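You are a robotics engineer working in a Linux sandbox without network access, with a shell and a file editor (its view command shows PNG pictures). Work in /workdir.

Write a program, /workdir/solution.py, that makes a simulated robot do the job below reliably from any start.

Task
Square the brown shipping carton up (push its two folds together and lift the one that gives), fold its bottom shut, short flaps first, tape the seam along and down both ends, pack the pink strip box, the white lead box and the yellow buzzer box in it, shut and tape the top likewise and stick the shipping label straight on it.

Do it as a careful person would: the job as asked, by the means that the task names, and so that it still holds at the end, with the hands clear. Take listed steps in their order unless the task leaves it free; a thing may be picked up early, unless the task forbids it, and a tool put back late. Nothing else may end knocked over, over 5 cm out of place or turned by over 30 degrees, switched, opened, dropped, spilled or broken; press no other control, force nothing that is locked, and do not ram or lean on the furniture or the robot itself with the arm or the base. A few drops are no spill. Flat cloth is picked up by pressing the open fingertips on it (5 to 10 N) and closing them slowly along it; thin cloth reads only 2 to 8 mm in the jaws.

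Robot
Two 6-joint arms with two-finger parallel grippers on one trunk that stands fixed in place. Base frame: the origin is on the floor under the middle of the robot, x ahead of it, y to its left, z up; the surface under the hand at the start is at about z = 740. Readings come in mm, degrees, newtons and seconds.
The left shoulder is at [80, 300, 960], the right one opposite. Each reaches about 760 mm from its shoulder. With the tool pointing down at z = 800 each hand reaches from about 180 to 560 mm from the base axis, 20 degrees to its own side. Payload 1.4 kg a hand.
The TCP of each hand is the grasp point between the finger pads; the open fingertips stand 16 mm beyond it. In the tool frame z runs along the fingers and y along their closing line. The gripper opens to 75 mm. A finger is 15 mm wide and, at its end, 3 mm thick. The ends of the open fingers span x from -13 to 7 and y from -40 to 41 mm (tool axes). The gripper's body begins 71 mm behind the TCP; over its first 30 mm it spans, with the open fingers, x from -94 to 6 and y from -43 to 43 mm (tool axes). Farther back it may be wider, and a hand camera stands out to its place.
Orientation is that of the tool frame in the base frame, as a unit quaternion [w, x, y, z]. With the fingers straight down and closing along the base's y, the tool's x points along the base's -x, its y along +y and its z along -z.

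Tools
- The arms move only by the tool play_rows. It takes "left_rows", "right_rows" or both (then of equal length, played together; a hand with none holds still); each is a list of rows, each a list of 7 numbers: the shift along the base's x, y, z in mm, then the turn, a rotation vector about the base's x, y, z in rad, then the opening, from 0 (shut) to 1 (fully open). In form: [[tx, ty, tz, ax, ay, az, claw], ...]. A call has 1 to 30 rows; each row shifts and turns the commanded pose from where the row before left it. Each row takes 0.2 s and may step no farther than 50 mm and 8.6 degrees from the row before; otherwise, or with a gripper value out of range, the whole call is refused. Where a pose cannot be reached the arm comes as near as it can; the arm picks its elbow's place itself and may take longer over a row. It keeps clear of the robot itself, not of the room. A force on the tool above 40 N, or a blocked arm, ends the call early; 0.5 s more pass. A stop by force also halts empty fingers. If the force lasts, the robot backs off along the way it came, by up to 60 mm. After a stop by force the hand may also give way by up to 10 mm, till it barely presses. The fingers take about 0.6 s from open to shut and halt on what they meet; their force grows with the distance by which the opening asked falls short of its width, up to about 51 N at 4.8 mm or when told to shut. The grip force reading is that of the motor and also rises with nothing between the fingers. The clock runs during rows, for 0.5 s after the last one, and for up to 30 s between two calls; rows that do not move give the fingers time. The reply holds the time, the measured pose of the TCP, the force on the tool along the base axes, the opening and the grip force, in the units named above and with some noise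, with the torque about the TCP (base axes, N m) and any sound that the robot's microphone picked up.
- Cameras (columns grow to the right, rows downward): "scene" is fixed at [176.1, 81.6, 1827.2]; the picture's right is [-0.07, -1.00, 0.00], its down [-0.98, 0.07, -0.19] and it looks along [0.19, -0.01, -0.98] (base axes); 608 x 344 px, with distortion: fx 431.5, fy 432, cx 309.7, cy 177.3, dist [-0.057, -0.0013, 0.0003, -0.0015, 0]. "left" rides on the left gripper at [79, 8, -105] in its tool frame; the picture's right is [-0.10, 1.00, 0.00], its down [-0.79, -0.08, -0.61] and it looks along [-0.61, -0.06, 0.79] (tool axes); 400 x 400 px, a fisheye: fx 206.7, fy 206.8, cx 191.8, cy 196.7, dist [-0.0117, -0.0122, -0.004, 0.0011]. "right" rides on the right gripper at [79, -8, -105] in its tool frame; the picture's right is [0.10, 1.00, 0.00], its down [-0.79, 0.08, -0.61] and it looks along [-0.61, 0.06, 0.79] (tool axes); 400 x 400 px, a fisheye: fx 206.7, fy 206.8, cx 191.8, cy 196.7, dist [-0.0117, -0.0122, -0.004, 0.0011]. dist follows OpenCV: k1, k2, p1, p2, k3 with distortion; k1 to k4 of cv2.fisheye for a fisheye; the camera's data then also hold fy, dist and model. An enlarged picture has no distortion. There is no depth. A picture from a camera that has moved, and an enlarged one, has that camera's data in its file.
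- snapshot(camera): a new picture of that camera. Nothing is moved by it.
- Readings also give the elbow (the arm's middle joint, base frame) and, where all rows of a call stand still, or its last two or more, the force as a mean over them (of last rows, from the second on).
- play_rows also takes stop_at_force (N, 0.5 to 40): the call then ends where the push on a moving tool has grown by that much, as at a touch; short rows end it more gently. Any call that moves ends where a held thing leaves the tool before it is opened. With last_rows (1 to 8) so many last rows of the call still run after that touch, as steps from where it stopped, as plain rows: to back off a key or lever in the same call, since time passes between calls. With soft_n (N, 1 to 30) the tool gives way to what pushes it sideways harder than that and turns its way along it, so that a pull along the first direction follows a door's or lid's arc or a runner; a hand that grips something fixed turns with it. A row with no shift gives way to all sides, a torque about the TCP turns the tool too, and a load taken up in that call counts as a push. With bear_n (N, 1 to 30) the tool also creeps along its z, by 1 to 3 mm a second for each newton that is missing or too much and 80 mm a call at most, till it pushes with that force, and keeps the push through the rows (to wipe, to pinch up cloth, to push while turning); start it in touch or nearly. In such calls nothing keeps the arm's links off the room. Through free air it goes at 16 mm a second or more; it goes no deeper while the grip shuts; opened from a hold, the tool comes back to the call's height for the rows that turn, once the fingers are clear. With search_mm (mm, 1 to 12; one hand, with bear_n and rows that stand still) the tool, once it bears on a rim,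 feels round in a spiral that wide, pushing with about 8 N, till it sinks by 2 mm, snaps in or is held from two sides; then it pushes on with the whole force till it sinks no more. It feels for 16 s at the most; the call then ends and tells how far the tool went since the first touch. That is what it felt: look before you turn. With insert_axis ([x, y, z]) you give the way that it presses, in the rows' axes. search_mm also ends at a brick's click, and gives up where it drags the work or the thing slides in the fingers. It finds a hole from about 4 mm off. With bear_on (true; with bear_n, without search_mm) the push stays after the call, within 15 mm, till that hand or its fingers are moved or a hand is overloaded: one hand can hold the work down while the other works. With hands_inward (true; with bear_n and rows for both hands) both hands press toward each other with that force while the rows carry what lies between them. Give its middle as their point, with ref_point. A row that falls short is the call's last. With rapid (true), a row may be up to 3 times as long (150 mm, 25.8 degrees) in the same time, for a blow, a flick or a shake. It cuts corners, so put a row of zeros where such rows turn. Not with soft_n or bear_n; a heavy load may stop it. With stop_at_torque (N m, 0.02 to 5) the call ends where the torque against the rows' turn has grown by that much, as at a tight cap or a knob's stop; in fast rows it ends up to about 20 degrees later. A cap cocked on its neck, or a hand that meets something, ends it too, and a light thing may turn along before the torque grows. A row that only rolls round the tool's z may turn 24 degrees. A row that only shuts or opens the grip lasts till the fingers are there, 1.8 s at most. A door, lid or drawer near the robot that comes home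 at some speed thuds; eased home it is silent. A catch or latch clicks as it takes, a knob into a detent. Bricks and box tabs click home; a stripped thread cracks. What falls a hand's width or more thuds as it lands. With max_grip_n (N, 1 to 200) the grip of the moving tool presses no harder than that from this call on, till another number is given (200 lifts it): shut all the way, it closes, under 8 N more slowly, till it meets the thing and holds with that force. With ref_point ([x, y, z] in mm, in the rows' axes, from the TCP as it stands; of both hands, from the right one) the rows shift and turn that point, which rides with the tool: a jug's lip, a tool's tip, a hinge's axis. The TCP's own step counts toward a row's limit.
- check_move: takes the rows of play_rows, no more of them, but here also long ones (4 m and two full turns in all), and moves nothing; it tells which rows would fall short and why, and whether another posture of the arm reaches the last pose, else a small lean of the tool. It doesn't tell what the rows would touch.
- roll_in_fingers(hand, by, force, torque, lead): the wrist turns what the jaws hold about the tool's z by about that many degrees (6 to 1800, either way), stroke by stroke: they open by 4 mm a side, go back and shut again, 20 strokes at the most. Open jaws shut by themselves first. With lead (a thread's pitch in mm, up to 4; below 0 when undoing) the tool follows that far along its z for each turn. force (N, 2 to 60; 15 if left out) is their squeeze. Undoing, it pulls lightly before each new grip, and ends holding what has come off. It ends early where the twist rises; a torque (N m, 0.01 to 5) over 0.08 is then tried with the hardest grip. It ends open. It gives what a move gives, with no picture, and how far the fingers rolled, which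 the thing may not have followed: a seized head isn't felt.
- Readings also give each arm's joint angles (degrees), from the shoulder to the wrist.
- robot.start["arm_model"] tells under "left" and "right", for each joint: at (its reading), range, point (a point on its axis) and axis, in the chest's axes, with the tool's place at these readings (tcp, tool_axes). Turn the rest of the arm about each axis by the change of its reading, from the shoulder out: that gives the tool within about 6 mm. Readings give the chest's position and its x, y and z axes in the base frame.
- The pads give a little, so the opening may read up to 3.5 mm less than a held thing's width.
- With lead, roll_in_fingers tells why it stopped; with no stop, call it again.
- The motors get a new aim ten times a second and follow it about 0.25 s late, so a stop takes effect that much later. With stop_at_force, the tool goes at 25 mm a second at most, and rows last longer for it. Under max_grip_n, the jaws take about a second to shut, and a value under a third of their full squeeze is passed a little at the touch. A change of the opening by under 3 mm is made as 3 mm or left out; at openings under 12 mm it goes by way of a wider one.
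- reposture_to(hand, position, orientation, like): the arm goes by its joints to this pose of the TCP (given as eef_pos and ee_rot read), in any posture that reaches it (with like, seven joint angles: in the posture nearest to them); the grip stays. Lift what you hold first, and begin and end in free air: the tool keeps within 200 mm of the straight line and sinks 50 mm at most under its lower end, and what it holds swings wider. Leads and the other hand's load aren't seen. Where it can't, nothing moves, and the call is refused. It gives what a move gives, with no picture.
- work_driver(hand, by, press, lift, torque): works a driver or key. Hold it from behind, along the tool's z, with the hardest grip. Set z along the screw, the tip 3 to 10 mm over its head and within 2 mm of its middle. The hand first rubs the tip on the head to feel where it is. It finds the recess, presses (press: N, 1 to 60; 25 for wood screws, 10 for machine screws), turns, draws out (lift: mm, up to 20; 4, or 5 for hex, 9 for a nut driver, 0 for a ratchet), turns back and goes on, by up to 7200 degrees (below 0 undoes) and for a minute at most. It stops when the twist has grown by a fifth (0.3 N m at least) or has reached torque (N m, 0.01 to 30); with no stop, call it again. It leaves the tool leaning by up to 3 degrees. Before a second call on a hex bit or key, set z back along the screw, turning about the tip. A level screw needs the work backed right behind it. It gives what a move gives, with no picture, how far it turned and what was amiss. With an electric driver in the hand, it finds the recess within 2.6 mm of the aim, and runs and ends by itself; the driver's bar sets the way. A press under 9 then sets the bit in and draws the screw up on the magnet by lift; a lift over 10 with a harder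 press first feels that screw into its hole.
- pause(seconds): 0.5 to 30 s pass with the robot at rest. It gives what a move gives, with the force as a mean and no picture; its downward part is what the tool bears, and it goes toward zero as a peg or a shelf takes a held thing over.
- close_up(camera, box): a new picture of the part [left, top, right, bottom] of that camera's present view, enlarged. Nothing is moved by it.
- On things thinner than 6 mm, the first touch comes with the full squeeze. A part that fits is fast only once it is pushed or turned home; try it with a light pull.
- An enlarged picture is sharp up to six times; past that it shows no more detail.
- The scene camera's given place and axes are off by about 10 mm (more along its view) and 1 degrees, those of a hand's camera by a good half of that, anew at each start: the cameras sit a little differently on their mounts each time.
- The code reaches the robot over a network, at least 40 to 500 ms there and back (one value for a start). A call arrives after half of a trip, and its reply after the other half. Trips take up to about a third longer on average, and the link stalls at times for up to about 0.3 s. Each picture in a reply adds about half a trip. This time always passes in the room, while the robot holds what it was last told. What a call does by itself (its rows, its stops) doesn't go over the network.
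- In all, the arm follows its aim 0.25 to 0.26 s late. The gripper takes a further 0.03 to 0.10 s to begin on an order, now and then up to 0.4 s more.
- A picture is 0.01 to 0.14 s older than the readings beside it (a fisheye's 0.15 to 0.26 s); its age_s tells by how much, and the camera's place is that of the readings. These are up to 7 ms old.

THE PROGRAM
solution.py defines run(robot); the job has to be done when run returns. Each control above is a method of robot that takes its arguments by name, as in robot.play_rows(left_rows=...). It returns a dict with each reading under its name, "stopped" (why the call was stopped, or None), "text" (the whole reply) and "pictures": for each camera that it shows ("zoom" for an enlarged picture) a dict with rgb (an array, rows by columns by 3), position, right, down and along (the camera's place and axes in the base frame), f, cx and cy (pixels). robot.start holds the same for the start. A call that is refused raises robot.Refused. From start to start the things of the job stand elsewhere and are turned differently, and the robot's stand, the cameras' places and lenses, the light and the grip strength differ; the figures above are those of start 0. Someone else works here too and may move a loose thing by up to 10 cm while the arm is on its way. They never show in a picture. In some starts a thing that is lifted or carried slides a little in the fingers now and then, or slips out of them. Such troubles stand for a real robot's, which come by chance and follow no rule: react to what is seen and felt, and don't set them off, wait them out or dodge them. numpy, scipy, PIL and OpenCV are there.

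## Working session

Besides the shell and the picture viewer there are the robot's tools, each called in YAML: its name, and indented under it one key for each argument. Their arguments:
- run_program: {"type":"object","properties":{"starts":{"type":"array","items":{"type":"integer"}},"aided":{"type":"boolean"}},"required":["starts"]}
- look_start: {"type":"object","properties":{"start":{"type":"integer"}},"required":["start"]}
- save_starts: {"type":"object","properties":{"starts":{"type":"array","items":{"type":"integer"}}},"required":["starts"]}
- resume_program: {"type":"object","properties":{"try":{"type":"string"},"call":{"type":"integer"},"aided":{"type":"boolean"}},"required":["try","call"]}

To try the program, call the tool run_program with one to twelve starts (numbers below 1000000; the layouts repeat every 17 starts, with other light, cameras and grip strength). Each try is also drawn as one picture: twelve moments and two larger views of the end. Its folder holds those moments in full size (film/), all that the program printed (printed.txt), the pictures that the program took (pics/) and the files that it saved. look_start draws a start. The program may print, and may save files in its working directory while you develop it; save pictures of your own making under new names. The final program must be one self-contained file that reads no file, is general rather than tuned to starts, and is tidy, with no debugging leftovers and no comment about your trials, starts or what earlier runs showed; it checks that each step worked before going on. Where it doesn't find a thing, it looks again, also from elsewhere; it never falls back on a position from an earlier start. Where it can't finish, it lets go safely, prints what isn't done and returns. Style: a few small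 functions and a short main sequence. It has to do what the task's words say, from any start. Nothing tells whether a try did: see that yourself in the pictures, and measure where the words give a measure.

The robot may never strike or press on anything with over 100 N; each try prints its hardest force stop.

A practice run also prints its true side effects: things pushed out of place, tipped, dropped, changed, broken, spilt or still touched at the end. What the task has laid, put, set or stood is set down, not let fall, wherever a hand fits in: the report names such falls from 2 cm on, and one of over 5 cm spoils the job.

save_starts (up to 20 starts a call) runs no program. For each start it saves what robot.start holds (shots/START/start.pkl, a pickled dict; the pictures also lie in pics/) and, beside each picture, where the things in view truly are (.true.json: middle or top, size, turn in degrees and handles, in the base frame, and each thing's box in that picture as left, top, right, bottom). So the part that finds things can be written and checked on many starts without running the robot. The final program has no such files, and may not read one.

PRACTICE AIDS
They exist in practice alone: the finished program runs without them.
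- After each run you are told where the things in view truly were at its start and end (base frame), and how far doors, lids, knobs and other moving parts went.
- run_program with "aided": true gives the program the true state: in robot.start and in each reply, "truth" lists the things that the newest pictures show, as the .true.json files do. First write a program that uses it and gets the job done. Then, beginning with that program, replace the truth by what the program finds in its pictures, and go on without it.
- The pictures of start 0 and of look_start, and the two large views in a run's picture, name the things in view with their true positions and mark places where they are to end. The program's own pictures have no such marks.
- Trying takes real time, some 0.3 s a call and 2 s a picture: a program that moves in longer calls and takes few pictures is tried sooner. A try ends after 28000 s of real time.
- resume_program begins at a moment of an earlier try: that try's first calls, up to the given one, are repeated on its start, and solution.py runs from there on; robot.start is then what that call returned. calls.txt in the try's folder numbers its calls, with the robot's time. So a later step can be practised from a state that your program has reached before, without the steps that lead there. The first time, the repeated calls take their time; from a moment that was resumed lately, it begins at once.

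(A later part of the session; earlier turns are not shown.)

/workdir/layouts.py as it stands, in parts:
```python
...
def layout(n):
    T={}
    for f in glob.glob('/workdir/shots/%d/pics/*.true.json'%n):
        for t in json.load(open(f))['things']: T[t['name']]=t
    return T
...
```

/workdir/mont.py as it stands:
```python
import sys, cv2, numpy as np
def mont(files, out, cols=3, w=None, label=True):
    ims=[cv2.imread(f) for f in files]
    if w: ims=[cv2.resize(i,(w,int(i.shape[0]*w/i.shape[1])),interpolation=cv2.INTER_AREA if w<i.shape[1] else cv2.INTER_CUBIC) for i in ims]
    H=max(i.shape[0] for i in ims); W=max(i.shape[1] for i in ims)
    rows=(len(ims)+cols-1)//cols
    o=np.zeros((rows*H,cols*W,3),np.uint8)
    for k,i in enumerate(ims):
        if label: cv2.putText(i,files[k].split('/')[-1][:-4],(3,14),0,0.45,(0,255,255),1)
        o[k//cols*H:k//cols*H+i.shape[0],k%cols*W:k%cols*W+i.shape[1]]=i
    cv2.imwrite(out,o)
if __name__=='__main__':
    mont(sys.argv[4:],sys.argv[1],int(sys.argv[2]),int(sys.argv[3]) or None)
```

View /workdir/pics/m.png

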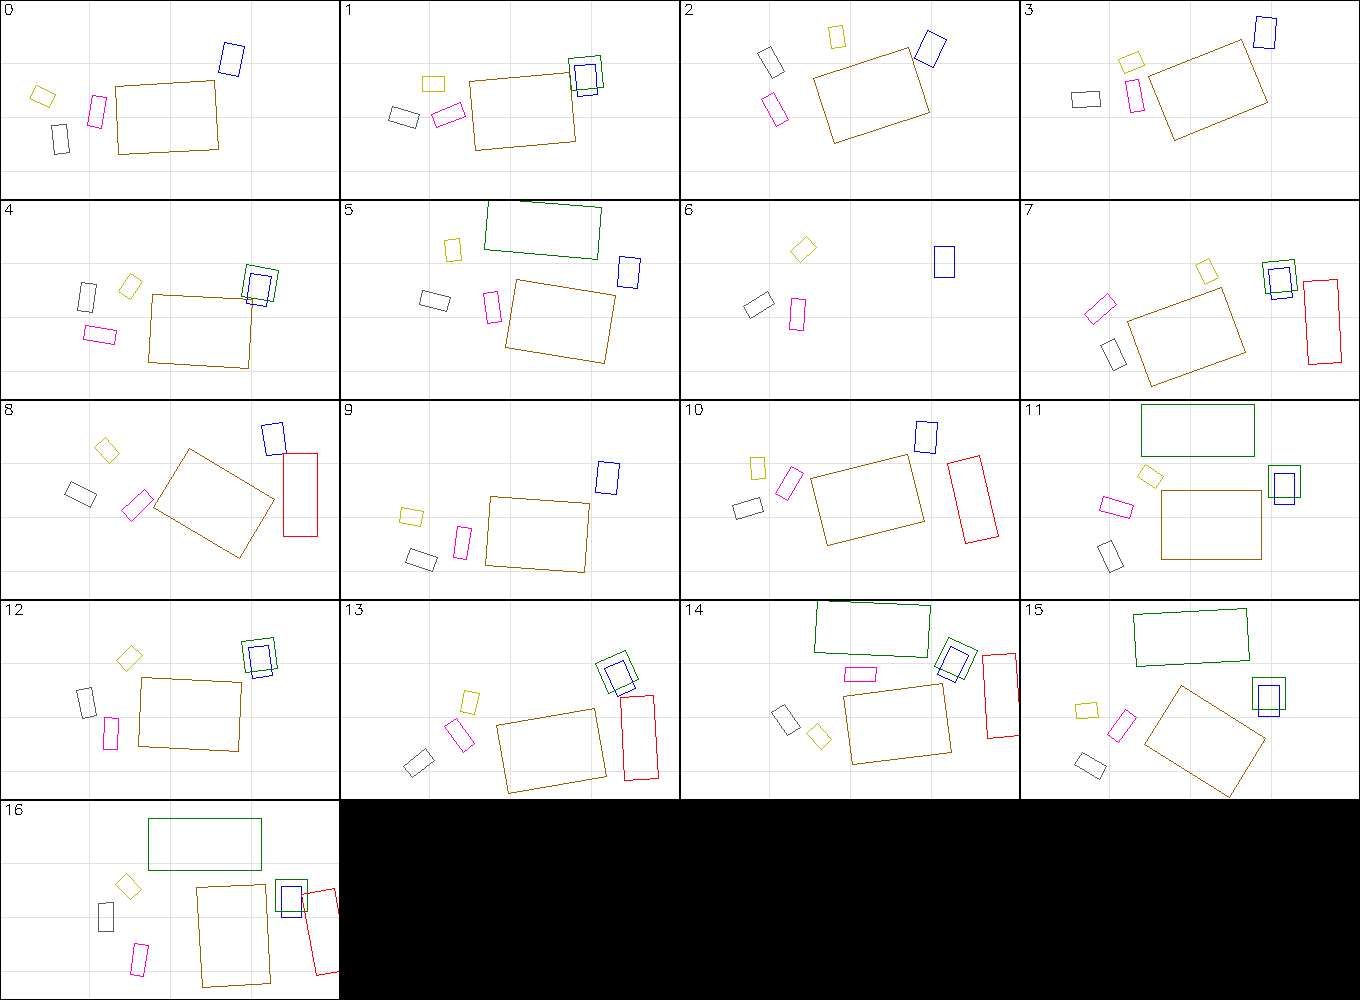

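```bash
cd /workdir && ls && cat src/kin.py src/cam.py src/rig.py
```

```text
b.sh
build.py
cal3.py
cal4.py
calfit.py
calfit2.py
layouts.py
lib.py
mont.py
pics
runs
shots
show.sh
solution.py
src
start0
import numpy as np
import cv2
from scipy.optimize import least_squares
from scipy.spatial.transform import Rotation

X, Y, Z = np.eye(3)
SIDE = {'left': 1, 'right': -1}
DOWN = np.diag([-1.0, 1.0, -1.0])
JOINT_LOW = np.array([-140, -88, 16, -88, -88, -118.0])
JOINT_HIGH = np.array([140, 118, 175, 88, 88, 118.0])
WRIST_IN_TOOL = np.array([-44.0, 0.0, -166.3])
UPPER_ARM, FOREARM, FOREARM_BEND, WRIST_LINK = 264.0, 252.25, np.radians(13.77), 74.0


def vec(*values):
    return np.array(values, float)


def unit(v):
    return np.asarray(v, float) / np.linalg.norm(v)


def turn(axis, degrees):
    """Rotation matrix about an axis."""
    return cv2.Rodrigues(unit(axis) * np.radians(degrees))[0]


def rotvec(R):
    return Rotation.from_matrix(R).as_rotvec()


def pose(p=(0, 0, 0), R=np.eye(3)):
    T = np.eye(4)
    T[:3, :3], T[:3, 3] = R, p
    return T


def inv(T):
    return pose(-T[:3, :3].T @ T[:3, 3], T[:3, :3].T)


def apply(T, points):
    return np.asarray(points, float) @ T[:3, :3].T + T[:3, 3]


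def shifted(T, by):
    return pose(T[:3, 3] + by, T[:3, :3])


def about(point, axis, degrees):
    """Motion that turns about a line through a point."""
    R = turn(axis, degrees)
    return pose(point - R @ point, R)


def axes(z, x=None, y=None):
    """Tool orientation from the finger direction z and roughly one more axis."""
    z = unit(z)
    y = unit(np.cross(z, x)) if y is None else unit(y - z * np.dot(y, z))
    return np.column_stack([np.cross(y, z), y, z])


def blend(A, B, s):
    R = cv2.Rodrigues(s * rotvec(B[:3, :3] @ A[:3, :3].T))[0] @ A[:3, :3]
    return pose(A[:3, 3] + s * (B[:3, 3] - A[:3, 3]), R)


def gap(A, B):
    """Distance in mm and angle in degrees between two poses."""
    return np.linalg.norm(A[:3, 3] - B[:3, 3]), np.degrees(np.linalg.norm(rotvec(B[:3, :3] @ A[:3, :3].T)))


def arm_base(hand):
    return vec(60, 300 * SIDE[hand], 960)


def chain(hand, q):
    """Tool pose, joint points and joint axes for the joint angles q (degrees)."""
    slew = turn(Z, q[0])
    out, across = slew @ X, slew @ Y
    lean = np.radians([q[1], q[1] + q[2], q[1] + q[2] + q[3]]) - [0, FOREARM_BEND, 0]
    points = [arm_base(hand), arm_base(hand) + 20 * out]
    for length, a in zip((UPPER_ARM, FOREARM, WRIST_LINK), lean):
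        points.append(points[-1] + length * (np.sin(a) * out + np.cos(a) * Z))
    pitched = slew @ turn(Y, q[1] + q[2] + q[3] - 180)
    R = pitched @ turn(X, q[4]) @ DOWN @ turn(Z, q[5])
    T = pose(points[-1] - R @ WRIST_IN_TOOL, R)
    return T, np.array(points + points[-1:]), np.array([Z, across, across, across, pitched @ X, R[:, 2]])


def joints_for(hand, T):
    """Joint angles (degrees) of a tool pose, and how many degrees they keep from their ends."""
    R = T[:3, :3]
    wrist = apply(T, WRIST_IN_TOOL) - arm_base(hand)
    slew = np.arctan2(wrist[1], wrist[0])
    out, across = vec(np.cos(slew), np.sin(slew), 0), vec(-np.sin(slew), np.cos(slew), 0)
    swing = np.arcsin(np.clip(R[:, 2] @ across, -1, 1))
    pitch = np.arctan2(R[:, 2] @ out, R[2, 2]) % (2 * np.pi)
    r, z = wrist @ out - 20 - WRIST_LINK * np.sin(pitch), wrist[2] - WRIST_LINK * np.cos(pitch)
    c = (r * r + z * z - UPPER_ARM ** 2 - FOREARM ** 2) / (2 * UPPER_ARM * FOREARM)
    bend = np.arccos(np.clip(c, -1, 1))
    shoulder = np.arctan2(r, z) - np.arctan2(FOREARM * np.sin(bend), UPPER_ARM + FOREARM * np.cos(bend))
    elbow = bend + FOREARM_BEND
    hinge = -np.cos(pitch) * out + np.sin(pitch) * Z
    roll = np.arctan2(hinge @ R[:, 1], -hinge @ R[:, 0])
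    q = np.degrees([slew, shoulder, elbow, pitch - shoulder - elbow, swing, roll])
    return q, min((q - JOINT_LOW).min(), (JOINT_HIGH - q).min()) - 100 * max(0.0, c - 1)


def read_pose(reply, hand):
    w, x, y, z = reply[hand + '_ee_rot']
    return pose(reply[hand + '_eef_pos'], Rotation.from_quat([x, y, z, w]).as_matrix())


def read_joints(reply, hand):
    a, s = reply[hand + '_joint angles'], SIDE[hand]
    return vec(-s * a[0], a[1], a[3], a[4], s * (a[5] - 90), -s * a[6])
from kin import *


class View:
    """A picture with its lens and its pose T (camera to base frame)."""

    def __init__(self, picture):
        self.rgb = np.ascontiguousarray(picture['rgb'])
        u, _, vt = np.linalg.svd(np.column_stack([picture[k] for k in ('right', 'down', 'along')]))
        self.T = pose(picture['position'], u @ vt)
        self.f = vec(picture['f'], picture.get('fy', picture['f']))
        self.c = vec(picture['cx'], picture['cy'])
        self.model, self.dist = picture.get('model'), np.asarray(picture.get('dist', []), float)

    def project(self, points, T=None):
        """Pixels of points in the base frame; nan where the lens cannot see them."""
        p = apply(inv(self.T if T is None else T), points)
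        side = np.maximum(np.hypot(p[..., 0], p[..., 1]), 1e-9)
        angle, k = np.arctan2(side, p[..., 2]), self.dist
        if self.model == 'fisheye':
            a = angle ** 2
            r = angle * (1 + a * (k[0] + a * (k[1] + a * (k[2] + a * k[3]))))
            xy = p[..., :2] * np.where(angle < 1.25, r / side, np.nan)[..., None]
        else:
            xy = p[..., :2] / np.where(angle < 1.05, p[..., 2], np.nan)[..., None]
            if len(k):
                x, y = xy[..., 0], xy[..., 1]
                a = x * x + y * y
                g = 1 + a * (k[0] + a * (k[1] + a * k[4]))
                xy = np.stack([x * g + 2 * k[2] * x * y + k[3] * (a + 2 * x * x),
                               y * g + 2 * k[3] * x * y + k[2] * (a + 2 * y * y)], -1)
        return xy * self.f + self.c

    def rays(self, pixels):
        """Unit directions in the base frame through these pixels."""
        px = np.asarray(pixels, float).reshape(-1, 1, 2)
        K = np.array([[self.f[0], 0, self.c[0]], [0, self.f[1], self.c[1]], [0, 0, 1]])
        undo = cv2.fisheye.undistortPoints if self.model == 'fisheye' else cv2.undistortPoints
        xy = undo(px, K, self.dist if len(self.dist) else np.zeros(5)).reshape(-1, 2)
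        d = np.column_stack([xy, np.ones(len(xy))]) @ self.T[:3, :3].T
        return d / np.linalg.norm(d, axis=1, keepdims=True)

    def on_level(self, pixels, z):
        """Where the rays through these pixels meet the height z."""
        d = self.rays(pixels)
        return self.T[:3, 3] + d * ((z - self.T[2, 3]) / d[:, 2])[:, None]
from kin import *
from cam import *

JOINT_LAG = vec(0.3, 1.0, 0.9, 0.7, 0.9, 0.6)
JOINT_GIVE = vec(0.06, 0.085, 0.11, 0.5, 0.5, 0.5)
JOINT_SPRING = np.radians(vec(80, 80, 80, 10, 10, 10))
TIP = vec(-3, 0, 16)


def weight_torques(hand, q):
    """Rough torque (N m) of the arm's own weight about each joint."""
    T, points, directions = chain(hand, q)
    masses = vec(1.3, 0.9, 0.45, 0.35, 0.55, 0.1)
    places = np.vstack([(points[1:4] + points[2:5]) / 2, apply(T, [(-44, 0, -150), (-44, 0, -90), (70, 0, -110)])])
    first = [0, 0, 1, 2, 3, 4]
    moments = np.array([masses[k:] @ (places[k:] - points[j]) for j, k in enumerate(first)])
    return 0.00981 * (moments[:, 0] * directions[:, 1] - moments[:, 1] * directions[:, 0])


class Arm:
    """One arm: its calibration, its aim, the push it keeps up and what was last commanded."""

    def __init__(self, hand, reply):
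        self.hand = hand
        self.offset, self.mount = np.zeros(6), np.eye(4)
        self.claw = min(1.0, reply[hand + '_grip_width'] / 75)
        self.point, self.weight, self.weight_at = TIP, 0.0, np.zeros(3)
        self.read(reply)
        self.rest_here(reply)

    def rest_here(self, reply):
        """At the start and after a stop, the commanded pose is the measured one."""
        self.sent = read_pose(reply, self.hand)
        self.push, self.lead, self.trim = np.zeros(3), np.zeros(6), np.zeros(6)
        self.aim = self.at()

    def read(self, reply):
        self.q = read_joints(reply, self.hand)
        self.width, self.force = reply[self.hand + '_grip_width'], np.array(reply[self.hand + '_wrist_force'])

    def error(self, q):
        return self.offset + JOINT_GIVE * weight_torques(self.hand, q)

    def strain(self):
        """Degrees by which the joints trail their command beyond friction."""
        trail = joints_for(self.hand, self.sent)[0] - self.q
        return trail - np.clip(trail, -JOINT_LAG, JOINT_LAG)

    def at(self):
        """Where the tool truly is."""
        return chain(self.hand, self.q + self.error(self.q) - JOINT_GIVE * JOINT_SPRING * self.strain())[0]

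    def motor_joints(self, T):
        q = joints_for(self.hand, T)[0]
        return q - self.error(q)

    def margin(self, T):
        q, free = joints_for(self.hand, T)
        q = q - self.offset
        return min((q - JOINT_LOW).min(), (JOINT_HIGH - q).min()) + min(0.0, free + 2)

    def effort(self, q, push):
        """Extra joint angles that make the tool push with this force and bear its load."""
        T, points, directions = chain(self.hand, q)
        moments = np.cross(apply(T, self.point) - points, push) + np.cross(apply(T, self.weight_at) - points, self.weight * Z)
        return (moments * directions).sum(1) / 1000 * (1 / JOINT_SPRING + JOINT_GIVE)

    def command(self, T, push):
        """The pose to command, led a little so that joint friction does not leave the tool behind."""
        q = self.motor_joints(T)
        self.lead = np.clip(self.lead + np.clip(4 * (q - self.motor_joints(self.aim)), -1.2, 1.2), -JOINT_LAG, JOINT_LAG)
        self.aim, self.push = T, push
        return self.pose_for(q + self.lead + self.trim + self.effort(q, push))

    def pose_for(self, q):
        return chain(self.hand, np.clip(q, JOINT_LOW + 0.7, JOINT_HIGH - 0.7))[0]

    def row(self, T):
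        step = np.r_[T[:3, 3] - self.sent[:3, 3], rotvec(T[:3, :3] @ self.sent[:3, :3].T), self.claw]
        self.sent = T
        return step.tolist()


class Rig:
    def __init__(self, robot):
        self.robot, self.reply = robot, robot.start
        self.arms = {hand: Arm(hand, robot.start) for hand in SIDE}

    def send(self, commands, **options):
        """Play commanded poses, one a row; steps that are too long for a row are split."""
        fine = {h: [self.arms[h].sent] for h in commands}
        for goals in zip(*commands.values()):
            starts = [poses[-1] for poses in fine.values()]
            parts = int(max(max(gap(a, b) / vec(48, 8.3)) for a, b in zip(starts, goals))) + 1
            for poses, a, b in zip(fine.values(), starts, goals):
                poses += [blend(a, b, (k + 1) / parts) for k in range(parts)]
        for i in range(1, len(poses), 30):
            rows = {h + '_rows': [self.arms[h].row(T) for T in fine[h][i:i + 30]] for h in fine}
            self.reply = self.robot.play_rows(**rows, **options)
            for arm in self.arms.values():
                arm.read(self.reply)
            if self.reply['stopped'] or 'out of reach' in self.reply['text']:
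                log('STOP', self.reply['stopped'], [l for l in self.reply['text'].split('\n') if 'reach' in l or 'stop' in l])
                for h in fine:
                    self.arms[h].rest_here(self.reply)
                return False
        return True

    def move(self, paths, claw=None, push=None, speed=100.0, spin=25.0, rest=0, **options):
        """Both hands pass their poses together, at mm and degrees a second at most, and build up a push."""
        size = max(len(p) if isinstance(p, list) else 1 for p in paths.values())

        def spread(first, values):
            values = [first] + (values if isinstance(values, list) else [values])
            return values + values[-1:] * (size + 1 - len(values))
        pushes = {h: spread(self.arms[h].push, (push or {}).get(h, self.arms[h].push)) for h in paths}
        paths = {h: spread(self.arms[h].aim, p) for h, p in paths.items()}
        seconds = [max(max(*(gap(paths[h][k], paths[h][k + 1]) / vec(speed, spin)),
                           np.linalg.norm(pushes[h][k + 1] - pushes[h][k]) / 20, 1e-4) for h in paths) for k in range(size)]
        clock = np.r_[0, np.cumsum(seconds)]
        marks = np.interp(np.linspace(0, clock[-1], int(np.ceil(clock[-1] / 0.2)) + 1)[1:], clock, np.arange(size + 1))
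        marks = [(min(int(m), size - 1), m - min(int(m), size - 1)) for m in list(marks) + [size] * rest]
        commands = {}
        for h, p in paths.items():
            arm, f = self.arms[h], pushes[h]
            arm.claw = (claw or {}).get(h, arm.claw)
            poses = [blend(p[k], p[k + 1], s) for k, s in marks]
            worst = min(poses, key=arm.margin)
            if arm.margin(worst) < 0:
                log('UNREACHABLE', h, worst[:3, 3], joints_for(h, worst))
            commands[h] = [arm.command(T, f[k] + s * (f[k + 1] - f[k])) for T, (k, s) in zip(poses, marks)]
        return self.send(commands, **options)

    def swing(self, goals, claw=None):
        """A move through free air, straight in the joints."""
        ends = {h: (joints_for(h, self.arms[h].aim)[0], joints_for(h, T)[0]) for h, T in goals.items()}
        paths = {h: [chain(h, a + (b - a) * s)[0] for s in np.linspace(0, 1, 9)[1:]] for h, (a, b) in ends.items()}
        return self.move(paths, claw, speed=170, spin=32)

    def settle(self, *hands, within=2.0, tries=3):
        """Small corrections in free air until the tools are at their aims."""
        for _ in range(tries):
            commands = {}
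            for h in hands:
                arm = self.arms[h]
                if np.linalg.norm(apply(arm.at(), arm.point) - apply(arm.aim, arm.point)) > within:
                    goal = arm.motor_joints(arm.aim)
                    held = arm.trim + arm.effort(goal, arm.push)
                    miss, pull = goal - arm.q, joints_for(h, arm.sent)[0] - held - arm.q
                    way = np.sign(miss)
                    lead = way * np.clip(way * pull, 0.7 * JOINT_LAG, 3 * JOINT_LAG)
                    arm.lead = np.where(np.abs(miss) > 0.15, lead, pull - miss)
                    commands[h] = [arm.pose_for(goal + arm.lead + held)]
            if not commands:
                break
            self.send(commands)

    def grip(self, claw, **options):
        for h, opening in claw.items():
            self.arms[h].claw = opening
        return self.send({h: [self.arms[h].sent] for h in claw}, **options)

    def look(self, camera, box=None):
        if box is None:
            view = View(self.robot.snapshot(camera=camera)['pictures'][camera])
        else:
            view = View(self.robot.close_up(camera=camera, box=[int(b) for b in box])['pictures']['zoom'])
        view.camera, view.given = camera, view.T
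        if camera in self.arms:
            arm = self.arms[camera]
            view.q = arm.q
            view.T = arm.at() @ inv(chain(camera, arm.q)[0]) @ view.given @ arm.mount
        return view
```

```bash
cd /workdir && cat src/dev.py src/sq.py src/gun.py && cat b.sh show.sh && cat lib.py layouts.py
```

```text
import pickle, os, time
np.set_printoptions(precision=1,suppress=True,linewidth=200)
_logf=open('log.txt','w')
def log(*a): print(*a,file=_logf,flush=True)
def status(rig,tag='',hands=SIDE):
    for h in hands:
        a=rig.arms[h]; T=a.at()
        log(tag,'t%.0f'%rig.reply['time'],h[0],'at',T[:3,3],'err',T[:3,3]-a.aim[:3,3],'%.1fdeg'%gap(T,a.aim)[1],'F',a.force,'w',a.width)
SHOTS=[]
def shot(rig,tag,camera='scene',at=None,size=200):
    box=None
    if at is not None:
        v=View(rig.robot.start['pictures'][camera]) if camera=='scene' and 'scene' in rig.robot.start.get('pictures',{}) else rig.look(camera)
        c=v.project(vec(*at)); r=size*v.f[0]/np.linalg.norm(vec(*at)-v.T[:3,3]); H,W=v.rgb.shape[:2]; a=W/H
        box=[max(0,c[0]-r*a),max(0,c[1]-r),min(W,c[0]+r*a),min(H,c[1]+r)]
    v=rig.look(camera,box); cv2.imwrite('s%02d_%s.png'%(len(SHOTS),tag),v.rgb[:,:,::-1]); v.tag=tag; SHOTS.append(v)
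    pickle.dump([s.__dict__ for s in SHOTS],open('shots.pkl','wb'))
    return v
def cal0(rig):
    rig.arms['left'].offset=vec(-0.5,-0.8,-0.38,-3.0,-0.65,0.13); rig.arms['right'].offset=vec(-0.5,-0.7,-0.1,2.8,0.25,0.76)
    for a in rig.arms.values(): a.aim=a.at()
def truth(rig,cam='scene',say=True,r=None):
    r=r or rig.robot.snapshot(camera=cam); T={t['name'].replace('brown shipping carton','c').strip():t for t in r['truth']}
    if say: log('   T:',' '.join('%s=%.0f'%(''.join(w[0] for w in n.split()[1:]) if not n.startswith('c b') else 'K'+''.join(w[0] for w in n.split()[2:]),t['now']) for n,t in sorted(T.items()) if 'now' in t), {n:(t.get('centre',t.get('top')),t['yaw'],t.get('tilt')) for n,t in T.items() if n in ('c','c inside')})
    return T
def tool(p,z,x=None,y=None,point=TIP):
    R=axes(z,x=x,y=y); return pose(np.asarray(p,float)-R@point,R)
def jac(h,q,point=(0,0,0)):
    T,P,ax=chain(h,q); return np.cross(ax,apply(T,point)-P)/1000, ax
def torques(rig,h):
    a=rig.arms[h]; Jv,Jw=jac(h,a.q); tau=Jv@a.force+Jw@np.array(rig.reply[h+'_torque'])
    log('     ',h[0],'dq',a.q-joints_for(h,a.sent)[0],'tau',np.array2string(tau,precision=2))
def brief(rig,cam='scene'):
    T=truth(rig,cam,False); c=T.get('c',{}); w=[T[n]['now'] for n in ('c left wall','c right wall') if n in T]
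    log('     wall',w,c.get('centre'),c.get('yaw'),c.get('tilt'),'back',T.get('c back wall',{}).get('centre')); return T
def flat_frame(T):
    t=T['c inside']; R=turn(Z,t['yaw']); return pose(vec(*t['top'][:2],740)+44.5*R[:,1],R)
class Counted:
    """Counts calls, so that a stage can be resumed."""
    def __init__(s,robot,n=0): s.__dict__.update(_r=robot,n=n,start=robot.start,Refused=robot.Refused)
    def __getattr__(s,k):
        f=getattr(s._r,k)
        def g(**a):
            s.n+=1; return f(**a)
        return g
def save(rig,name,**extra):
    arms={h:a.__dict__ for h,a in rig.arms.items()}
    pickle.dump((rig.robot.n,arms,extra),open('ck_%s.pkl'%name,'wb')); log('CHECKPOINT',name,'call',rig.robot.n)
def begin(robot,ck=None):
    rig=Rig(Counted(robot))
    if ck is None: return rig,{}
    n,arms,extra=pickle.load(open('/workdir/runs/%s.pkl'%ck,'rb')); rig.robot.n=n
    for h in arms: rig.arms[h].__dict__.update(arms[h])
    return rig,extra
def ang(rig,tag='',cam='scene'):
    T=truth(rig,cam,False); k={'left':'l','right':'r','front':'f','back':'b'}
    s=' '.join('%s%s=%.0f'%(k[n.split()[1]],n.split()[2][0].upper(),t['now']) for n,t in sorted(T.items()) if 'now' in t and (abs(t['now'])>1) and n!='c back wall')
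    c=T.get('c',{}); log('  ',tag,s,c.get('centre',''),c.get('yaw',''),c.get('tilt','')); return T
HAND_PTS=np.array([(0,40,16),(0,-40,16),(-94,43,-71),(-94,-43,-71),(0,75,-71),(0,-75,-71),(-94,43,-101),(-94,-43,-101),(100,0,-95),(100,0,-125),(-44,0,-166),(-80,0,-166)],float)
def square0(rig):
    cal0(rig); L,R=rig.arms['left'],rig.arms['right']
    C=pose((392,86,740),turn(Z,-87)); u,v=C[:3,0],C[:3,1]
    P=lambda a,z:apply(C,(a,0,z))
    G=12
    l=lambda a,z,k=0.7:tool(P(a,z),-Z+k*u,x=-v); r=lambda a,z,k=0.58:tool(P(a,z),-Z-k*u,x=-v,point=TIP+(0,G/2+3,0))
    rig.move({'left':l(-122,60,0),'right':r(380,60)},claw={'left':0,'right':G/75})
    rig.move({'left':l(-122,3,0),'right':r(380,15)},speed=60); rig.settle('left','right')
    rig.move({'left':l(-25,0,0)},speed=30); rig.move({'left':l(-35,3,0)},speed=30)
    C=flat_frame(truth(rig)); u,v=C[:3,0],C[:3,1]
    rig.move({'left':l(-120,4),'right':r(272,12)},speed=60); rig.settle('left','right')
    rig.move({'left':l(-118,0),'right':r(268,5)},speed=30)
    rig.move({'left':l(-113,0),'right':r(258,5)},speed=30); status(rig,'touch')
    rig.move({'left':l(-113,0),'right':r(258,7)},push={'left':18*u-3*Z,'right':-18*u},speed=30)
    for th,F in ((7,18),(12,16),(18,13),(25,10),(45,7),(70,5),(86,4)):
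        a=np.radians(th); k=0.58+th/90*0.3
        rig.move({'left':l(-114,0),'right':r(110+150*np.cos(a),4+150*np.sin(a),k)},push={'left':F*u-3*Z,'right':-F*(u*np.cos(a*.4)+Z*np.sin(a*.3))},speed=40)
    ang(rig,'squared'); return C
ROLLER=vec(141.5,-50.5,0)
def gun_grip(t=25,x=-58,z=-6):
    t=np.radians(t); return tool((x,-17,z),(np.sin(t),0,-np.cos(t)),x=-X,point=np.zeros(3))
def gun_at(p,s,a):
    """Gun frame with the roller's middle at p, travel s, lean a."""
    a=np.radians(a); xg=-np.cos(a)*Z+np.sin(a)*s; yg=-np.sin(a)*Z-np.cos(a)*s
    R=np.column_stack([xg,yg,np.cross(xg,yg)]); return pose(p-R@ROLLER,R)
cd /workdir; python3 build.py src/kin.py src/cam.py src/rig.py src/dev.py "$@"
#!/bin/bash
# show.sh cols width [run]
R=${3:-$(ls -d /workdir/runs/* | tail -1)}
rm -f /workdir/pics/m.png; python3 /workdir/mont.py /workdir/pics/m.png $1 $2 $R/s[0-9]*.png 2>/dev/null
cat $R/log.txt
import sys,pickle,glob,json,os; sys.path.insert(0,'/workdir/src')
from kin import *
from cam import *
np.set_printoptions(precision=2,suppress=True,linewidth=200)
def lastrun(): return sorted(glob.glob('/workdir/runs/*'))[-1]
def draw(v,segs,T=None,scale=1,col=(255,0,255),im=None):
    if im is None: im=cv2.resize(v.rgb[:,:,::-1],None,fx=scale,fy=scale,interpolation=cv2.INTER_CUBIC)
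    for a,b in segs:
        px=v.project(np.linspace(a,b,12),T)
        for p,q in zip(px[:-1],px[1:]):
            if np.isfinite(p+q).all() and np.abs(p).max()<5000: cv2.line(im,tuple(((p+.5)*scale*16-8).astype(int)),tuple(((q+.5)*scale*16-8).astype(int)),col,1,cv2.LINE_AA,4)
    return im
def grid(ims,cols,out='/workdir/pics/m.png'):
    H=max(i.shape[0] for i in ims); W=max(i.shape[1] for i in ims); rows=(len(ims)+cols-1)//cols
    o=np.zeros((rows*H,cols*W,3),np.uint8)
    for k,i in enumerate(ims): o[k//cols*H:k//cols*H+i.shape[0],k%cols*W:k%cols*W+i.shape[1]]=i
    cv2.imwrite(out,o)
def loop(pts): return [(np.array(pts[i],float),np.array(pts[(i+1)%len(pts)],float)) for i in range(len(pts))]
def place(T,segs): return [(apply(T,a),apply(T,b)) for a,b in segs]
def boxsegs(size):
    l,w,h=np.array(size)/2; top=[(l,w,h),(-l,w,h),(-l,-w,h),(l,-w,h)]; bot=[(x,y,-h) for x,y,_ in top]
    return loop(top)+loop(bot)+[(vec(*a),vec(*b)) for a,b in zip(top,bot)]
def shots(run=None):
    out=[]
    for d in pickle.load(open((run or lastrun())+'/shots.pkl','rb')):
        v=View.__new__(View); v.__dict__.update(d); out.append(v)
    return out
def rectify(v,F,x0,x1,y0,y1,s=3,gridmm=20):
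    xs=np.arange(x0,x1,1/s); ys=np.arange(y1,y0,-1/s); g=np.stack(np.meshgrid(xs,ys),-1); P=apply(F,np.dstack([g,0*g[...,0]]))
    px=np.nan_to_num(v.project(P),nan=-9).astype(np.float32); im=cv2.remap(v.rgb[:,:,::-1],px[...,0],px[...,1],cv2.INTER_CUBIC)
    for x in range(int(np.ceil(x0/gridmm))*gridmm,int(x1),gridmm):
        cv2.putText(im,str(x),(int((x-x0)*s),10),0,.33,(0,255,255),1)
        for y in range(int(np.ceil(y0/gridmm))*gridmm,int(y1),gridmm):
            cv2.circle(im,(int((x-x0)*s),int((y1-y)*s)),1,(255,255,0),-1); cv2.putText(im,str(y),(0,int((y1-y)*s)),0,.33,(0,255,255),1)
    return im
from lib import *
def layout(n):
    T={}
    for f in glob.glob('/workdir/shots/%d/pics/*.true.json'%n):
        for t in json.load(open(f))['things']: T[t['name']]=t
    return T
if __name__=='__main__':
  ims=[]; s=.27
  for n in range(17):
    T=layout(n); im=np.full((200,340,3),255,np.uint8); P=lambda p:(int(170-p[1]*s),int(225-p[0]*s))
    def rect(c,yaw,a0,a1,b0,b1,col):
        R=turn(Z,yaw); pts=[P(vec(*c[:2],0)+R@vec(a,b,0)) for a,b in ((a0,b0),(a1,b0),(a1,b1),(a0,b1))]; cv2.polylines(im,[np.array(pts)],True,col,1)
    for x in (200,400,600): cv2.line(im,P((x,-700)),P((x,700)),(225,225,225))
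    for y in (-300,0,300): cv2.line(im,P((0,y)),P((900,y)),(225,225,225))
    for k,t in T.items():
        if k.endswith('inside'): rect(t['top'],t['yaw'],-110,260,44.5-127.5,44.5+127.5,(0,90,160))
        elif 'carton' not in k and 'size' in t:
            l,w=t['size'][:2]; rect(t['centre'],t['yaw'],-l/2,l/2,-w/2,w/2,{'p':(200,0,255),'w':(90,90,90),'y':(0,190,190),'r':(0,0,255),'s':(255,0,0)}.get(k[0],(0,120,0)))
    cv2.putText(im,str(n),(3,14),0,.5,(0,0,0)); cv2.rectangle(im,(0,0),(339,199),(0,0,0)); ims.append(im)
  grid(ims,4)
```

View /workdir/start0/pics/000_scene.png

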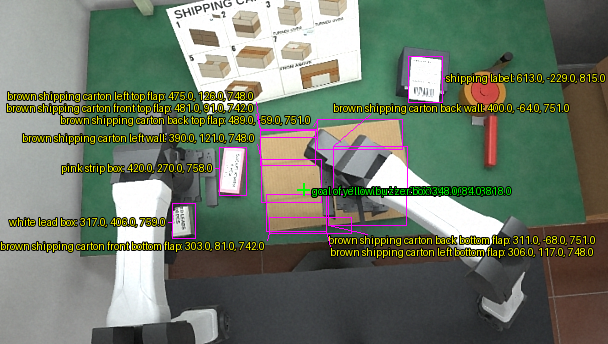

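```bash
cd /workdir && ls pics runs | head -100; python3 - <<'E'
from layouts import *
T=layout(0)
for k,t in T.items(): print(k, {a:b for a,b in t.items() if a not in('name','box')})
E
```

```text
pics:
all_a.png
all_b.png
m.png

runs:
002_start1
003_start0
004_start0
005_start0
006_start0
007_start8
008_start8
009_start0
010_start0
011_start0
012_start0
013_start0
014_start0
015_start0
016_start0
017_start0
018_start0
019_start0
020_start0
021_start0
022_start0
023_start0
024_start0
025_start0
026_start0
027_start0
028_start0
029_start0
030_start0
031_start0
032_start0
033_start0
034_start0
035_start0
pink strip box {'centre': [420.0, 270.0, 758.0], 'size': [115.0, 52.0, 36.0], 'yaw': 171.0, 'tilt': 0, 'foot_top_z': [740.0, 776.0]}
brown shipping carton inside {'top': [348.0, 84.0, 818.0], 'size': [208.0, 138.0], 'yaw': -87.0}
white lead box {'centre': [317.0, 406.0, 759.0], 'size': [105.0, 55.0, 38.0], 'yaw': -175.0, 'tilt': 0, 'foot_top_z': [740.0, 778.0]}
yellow buzzer box {'centre': [477.0, 471.0, 757.0], 'size': [80.0, 54.0, 34.0], 'yaw': 65.0, 'tilt': 0, 'foot_top_z': [740.0, 774.0]}
shipping label {'centre': [613.0, -229.0, 815.0], 'size': [76.0, 114.0, 0.0], 'yaw': -101.0, 'tilt': 0, 'foot_top_z': [814.0, 816.0]}
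brown shipping carton back bottom flap {'centre': [311.0, -68.0, 751.0], 'handles': [[284.0, -106.0, 751.0]], 'moves': 'turns', 'axis': [0.05, -1.0, 0.0], 'pivot': [350.0, -66.0, 751.0], 'now': 0.0, 'shut_open': [90.0, 0.0]}
brown shipping carton front bottom flap {'centre': [303.0, 81.0, 742.0], 'handles': [[272.0, 115.0, 742.0]], 'moves': 'turns', 'axis': [-0.05, 1.0, 0.0], 'pivot': [342.0, 83.0, 742.0], 'now': 0.0, 'shut_open': [90.0, 0.0]}
brown shipping carton left bottom flap {'centre': [306.0, 117.0, 748.0], 'handles': [[277.0, 91.0, 749.0]], 'moves': 'turns', 'axis': [0.05, -1.0, 0.03], 'pivot': [344.0, 119.0, 748.0], 'now': 0.0, 'shut_open': [90.0, 0.0]}
brown shipping carton back wall {'centre': [400.0, -64.0, 751.0], 'moves': 'turns', 'axis': [-1.0, -0.05, 0.0], 'pivot': [406.0, -174.0, 749.0], 'now': 178.0, 'shut_open': [90.0, 0.0]}
brown shipping carton left wall {'centre': [390.0, 121.0, 748.0], 'moves': 'turns', 'axis': [-1.0, -0.05, 0.0], 'pivot': [394.0, 46.0, 749.0], 'now': 2.0, 'shut_open': [90.0, 0.0]}
brown shipping carton back top flap {'centre': [489.0, -59.0, 751.0], 'handles': [[519.0, -57.0, 751.0]], 'moves': 'turns', 'axis': [-0.05, 1.0, 0.0], 'pivot': [451.0, -61.0, 751.0], 'now': 0.0, 'shut_open': [90.0, 0.0]}
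brown shipping carton front top flap {'centre': [481.0, 91.0, 742.0], 'handles': [[511.0, 92.0, 742.0]], 'moves': 'turns', 'axis': [0.05, -1.0, 0.0], 'pivot': [443.0, 89.0, 742.0], 'now': 0.0, 'shut_open': [90.0, 0.0]}
brown shipping carton left top flap {'centre': [475.0, 126.0, 748.0], 'handles': [[505.0, 127.0, 748.0]], 'moves': 'turns', 'axis': [-0.05, 1.0, -0.03], 'pivot': [437.0, 124.0, 748.0], 'now': 0.0, 'shut_open': [90.0, 0.0]}
```

```bash
cd /workdir && ls src runs/030_start0 runs/031_start0 runs/034_start0 runs/035_start0 | head -120; cat src/e12.py; python3 - <<'E'
from layouts import *
for n in (0,3):
  T=layout(n)
  for k,t in T.items():
    if 'carton' not in k and 'box' not in k: print(k, {a:b for a,b in t.items() if a not in('name','box')})
E
```

```text
runs/030_start0:
calls.txt
ck_gun.pkl
film
film.png
log.txt
pics
printed.txt
s00_gun.png
s01_gun.png
s01_z.png
s03_z.png
shots.pkl
solution.py

runs/031_start0:
calls.txt
ck_held.pkl
film
film.png
log.txt
pics
printed.txt
s00_lift.png
s01_up.png
s02_up.png
s03_up.png
shots.pkl
solution.py

runs/034_start0:
calls.txt
film
film.png
log.txt
pics
printed.txt
s00_rolled.png
s01_rolled.png
s02_rolled.png
shots.pkl
solution.py

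runs/035_start0:
calls.txt
film
film.png
log.txt
pics
printed.txt
s00_rolled.png
s01_lift.png
s02_l.png
shots.pkl
solution.py

src:
cam.py
dev.py
e10.py
e11.py
e12.py
e8.py
e9.py
exp1.py
exp2.py
exp3.py
exp4.py
exp5.py
exp6.py
exp7.py
gun.py
kin.py
rig.py
sq.py
tip.py
def clear(h,q):
    T=chain(h,q)[0]; P=apply(T,HAND_PTS)
    return P[:,2].min()>825 and P[:,0].max()<600 and P[:,0].min()>205 and np.linalg.norm(P-arm_base(h),axis=1).min()>190 and (P[:,1]*SIDE[h]).min()>-200
def run(robot):
    rig,ex=begin(robot); rng=np.random.default_rng(1); out=[]
    tgt=vec(396,10,745)
    for h in ('right','left'):
        o='left' if h=='right' else 'right'; park=chain(o,vec(40*SIDE[o],0,95,80,0,0))[0]
        rig.swing({o:park})
        Q=[]
        while len(Q)<45:
            q=rng.uniform(JOINT_LOW+8,JOINT_HIGH-8); q[0]=rng.uniform(-70,30)*SIDE[h]
            T=chain(h,q)[0]; c=apply(T,(79,0,-105)); d=T[:3,:3]@vec(-.61,0,.79); up=T[:3,:3]@vec(.79,0,.61); e=tgt-c
            if clear(h,q) and 170<np.linalg.norm(e)<380 and unit(e)@unit(d+.25*up)>.8 and -unit(e)[2]>.5: Q.append(q)
        cur=rig.arms[h].q
        while Q:
            Q.sort(key=lambda q:np.abs(q-cur).max())
            k=next((i for i,q in enumerate(Q) if all(clear(h,cur+(q-cur)*s) for s in np.linspace(.3,1,8))),None)
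            if k is None: break
            q=Q.pop(k); ok=rig.swing({h:chain(h,q)[0]},claw={h:1.0}); cur=rig.arms[h].q
            r=rig.robot.pause(seconds=.5); p=rig.robot.snapshot(camera=h)
            out.append((h,p['pictures'][h],r,rig.arms[h].sent))
    pickle.dump(out,open('cal.pkl','wb')); log(len(out))
shipping label {'centre': [613.0, -229.0, 815.0], 'size': [76.0, 114.0, 0.0], 'yaw': -101.0, 'tilt': 0, 'foot_top_z': [814.0, 816.0]}
shipping label {'centre': [712.0, -279.0, 815.0], 'size': [76.0, 114.0, 0.0], 'yaw': -95.0, 'tilt': 0, 'foot_top_z': [814.0, 816.0]}
```

```bash
cd /workdir && python3 mont.py pics/m.png 3 520 runs/030_start0/s0*.png runs/031_start0/s01*.png runs/035_start0/s00*.png; cat src/e11.py; cat runs/035_start0/log.txt
```

```text
def gunlog(rig,H,tag,cam='scene'):
    T=truth(rig,cam,False); g=T.get('red tape gun'); G=rig.arms['right'].at()@inv(H)
    log(tag,g and (g['centre'],g['yaw'],g['tilt']),'mine',G[:3,3],'roller',apply(G,ROLLER),'F',rig.arms['right'].force,[ (n,t) for n,t in T.items() if 'tape' in n and 'gun' not in n],[l for l in rig.reply['text'].split('\n') if 'sound' in l or 'hear' in l])
def run(robot):
    rig,ex=begin(robot,'031_start0/ck_held'); L,R=rig.arms['left'],rig.arms['right']
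    H=shifted(gun_grip(),16*X); s=turn(Z,183)@X
    R.weight,R.weight_at,R.point=4.7,apply(inv(H),(10,-5,0)),apply(inv(H),ROLLER)
    rig.move({'left':tool((400,185,830),-Z-0.9*Y,x=Y)})
    rig.move({'left':tool((390,190,748),-Z-0.9*Y,x=Y)},push={'left':-8*Z})
    p=vec(420,123,763); a0=-25; tilt=0
    g=lambda d,z,a:about(p+d*s+z*Z,s,tilt)@gun_at(p+d*s+z*Z,s,a)@H
    log(joints_for('right',g(0,0,a0)),joints_for('right',g(90,0,a0)))
    rig.move({'right':g(0,30,a0)}); rig.settle('right'); gunlog(rig,H,'above'); ang(rig)
    rig.move({'right':g(0,0,a0)},speed=25)
    rig.move({'right':g(0,0,a0)},push={'right':-10*Z}); rig.robot.pause(seconds=2); gunlog(rig,H,'press')
    rig.move({'right':g(100,0,a0)},speed=25); gunlog(rig,H,'rolled'); shot(rig,'rolled',at=(400,100,780),size=150)
    rig.move({'right':g(110,40,a0)},push={'right':0*Z},speed=40); gunlog(rig,H,'lifted')
    shot(rig,'lift',at=(400,100,780),size=150); shot(rig,'l','left')
(array([ 39.8,  31.5, 117.1, -29.4,  38.3, 133.7]), np.float64(-15.690346014551409)) (array([ 49.1,  21.4, 135.6, -40.7,  30. , 138.9]), np.float64(-20.90763705131522))
UNREACHABLE right [372.6 126.5 973.5] (array([ 39.8,  27.1, 115.5, -23.3,  38.3, 133.7]), np.float64(-15.690346014551409))
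above ([412.0, 127.0, 942.0], -1.0, 84) mine [405.6 123.4 940.9] roller [453.5 121.4 798.5] F [ 3.7  4.5 -7.4] [] []
    lW=2 [392.0, 86.0, 742.0] -87.0 0
UNREACHABLE right [372.6 126.5 968.5] (array([ 39.8,  27.8, 115.8, -24.4,  38.3, 133.7]), np.float64(-15.690346014551409))
UNREACHABLE right [372.6 126.5 943.5] (array([ 39.8,  31.5, 117.1, -29.4,  38.3, 133.7]), np.float64(-15.690346014551409))
press ([404.0, 124.0, 903.0], -1.0, 82) mine [396.8 122.1 905.8] roller [447.3 120.6 764.4] F [-1.1 -0.1  5.6] [] []
UNREACHABLE right [272.7 121.3 943.5] (array([ 50.3,  20.4, 137.4, -41.8,  28.9, 139.5]), np.float64(-21.545345943149783))
rolled ([312.0, 112.0, 896.0], -3.0, 79) mine [301.2 113.1 899.7] roller [367.4 105.8 765. ] F [3.  1.8 0.9] [] []
UNREACHABLE right [262.7 120.8 983.5] (array([ 51.6,  11.5, 136.5, -32.3,  27.7, 140.2]), np.float64(-22.19539324873159))
lifted ([302.0, 122.0, 957.0], 1.0, 82) mine [293.2 120.2 956.3] roller [358.4 118.7 820.9] F [ 0.5 -0.2 -6.7] [] []
```

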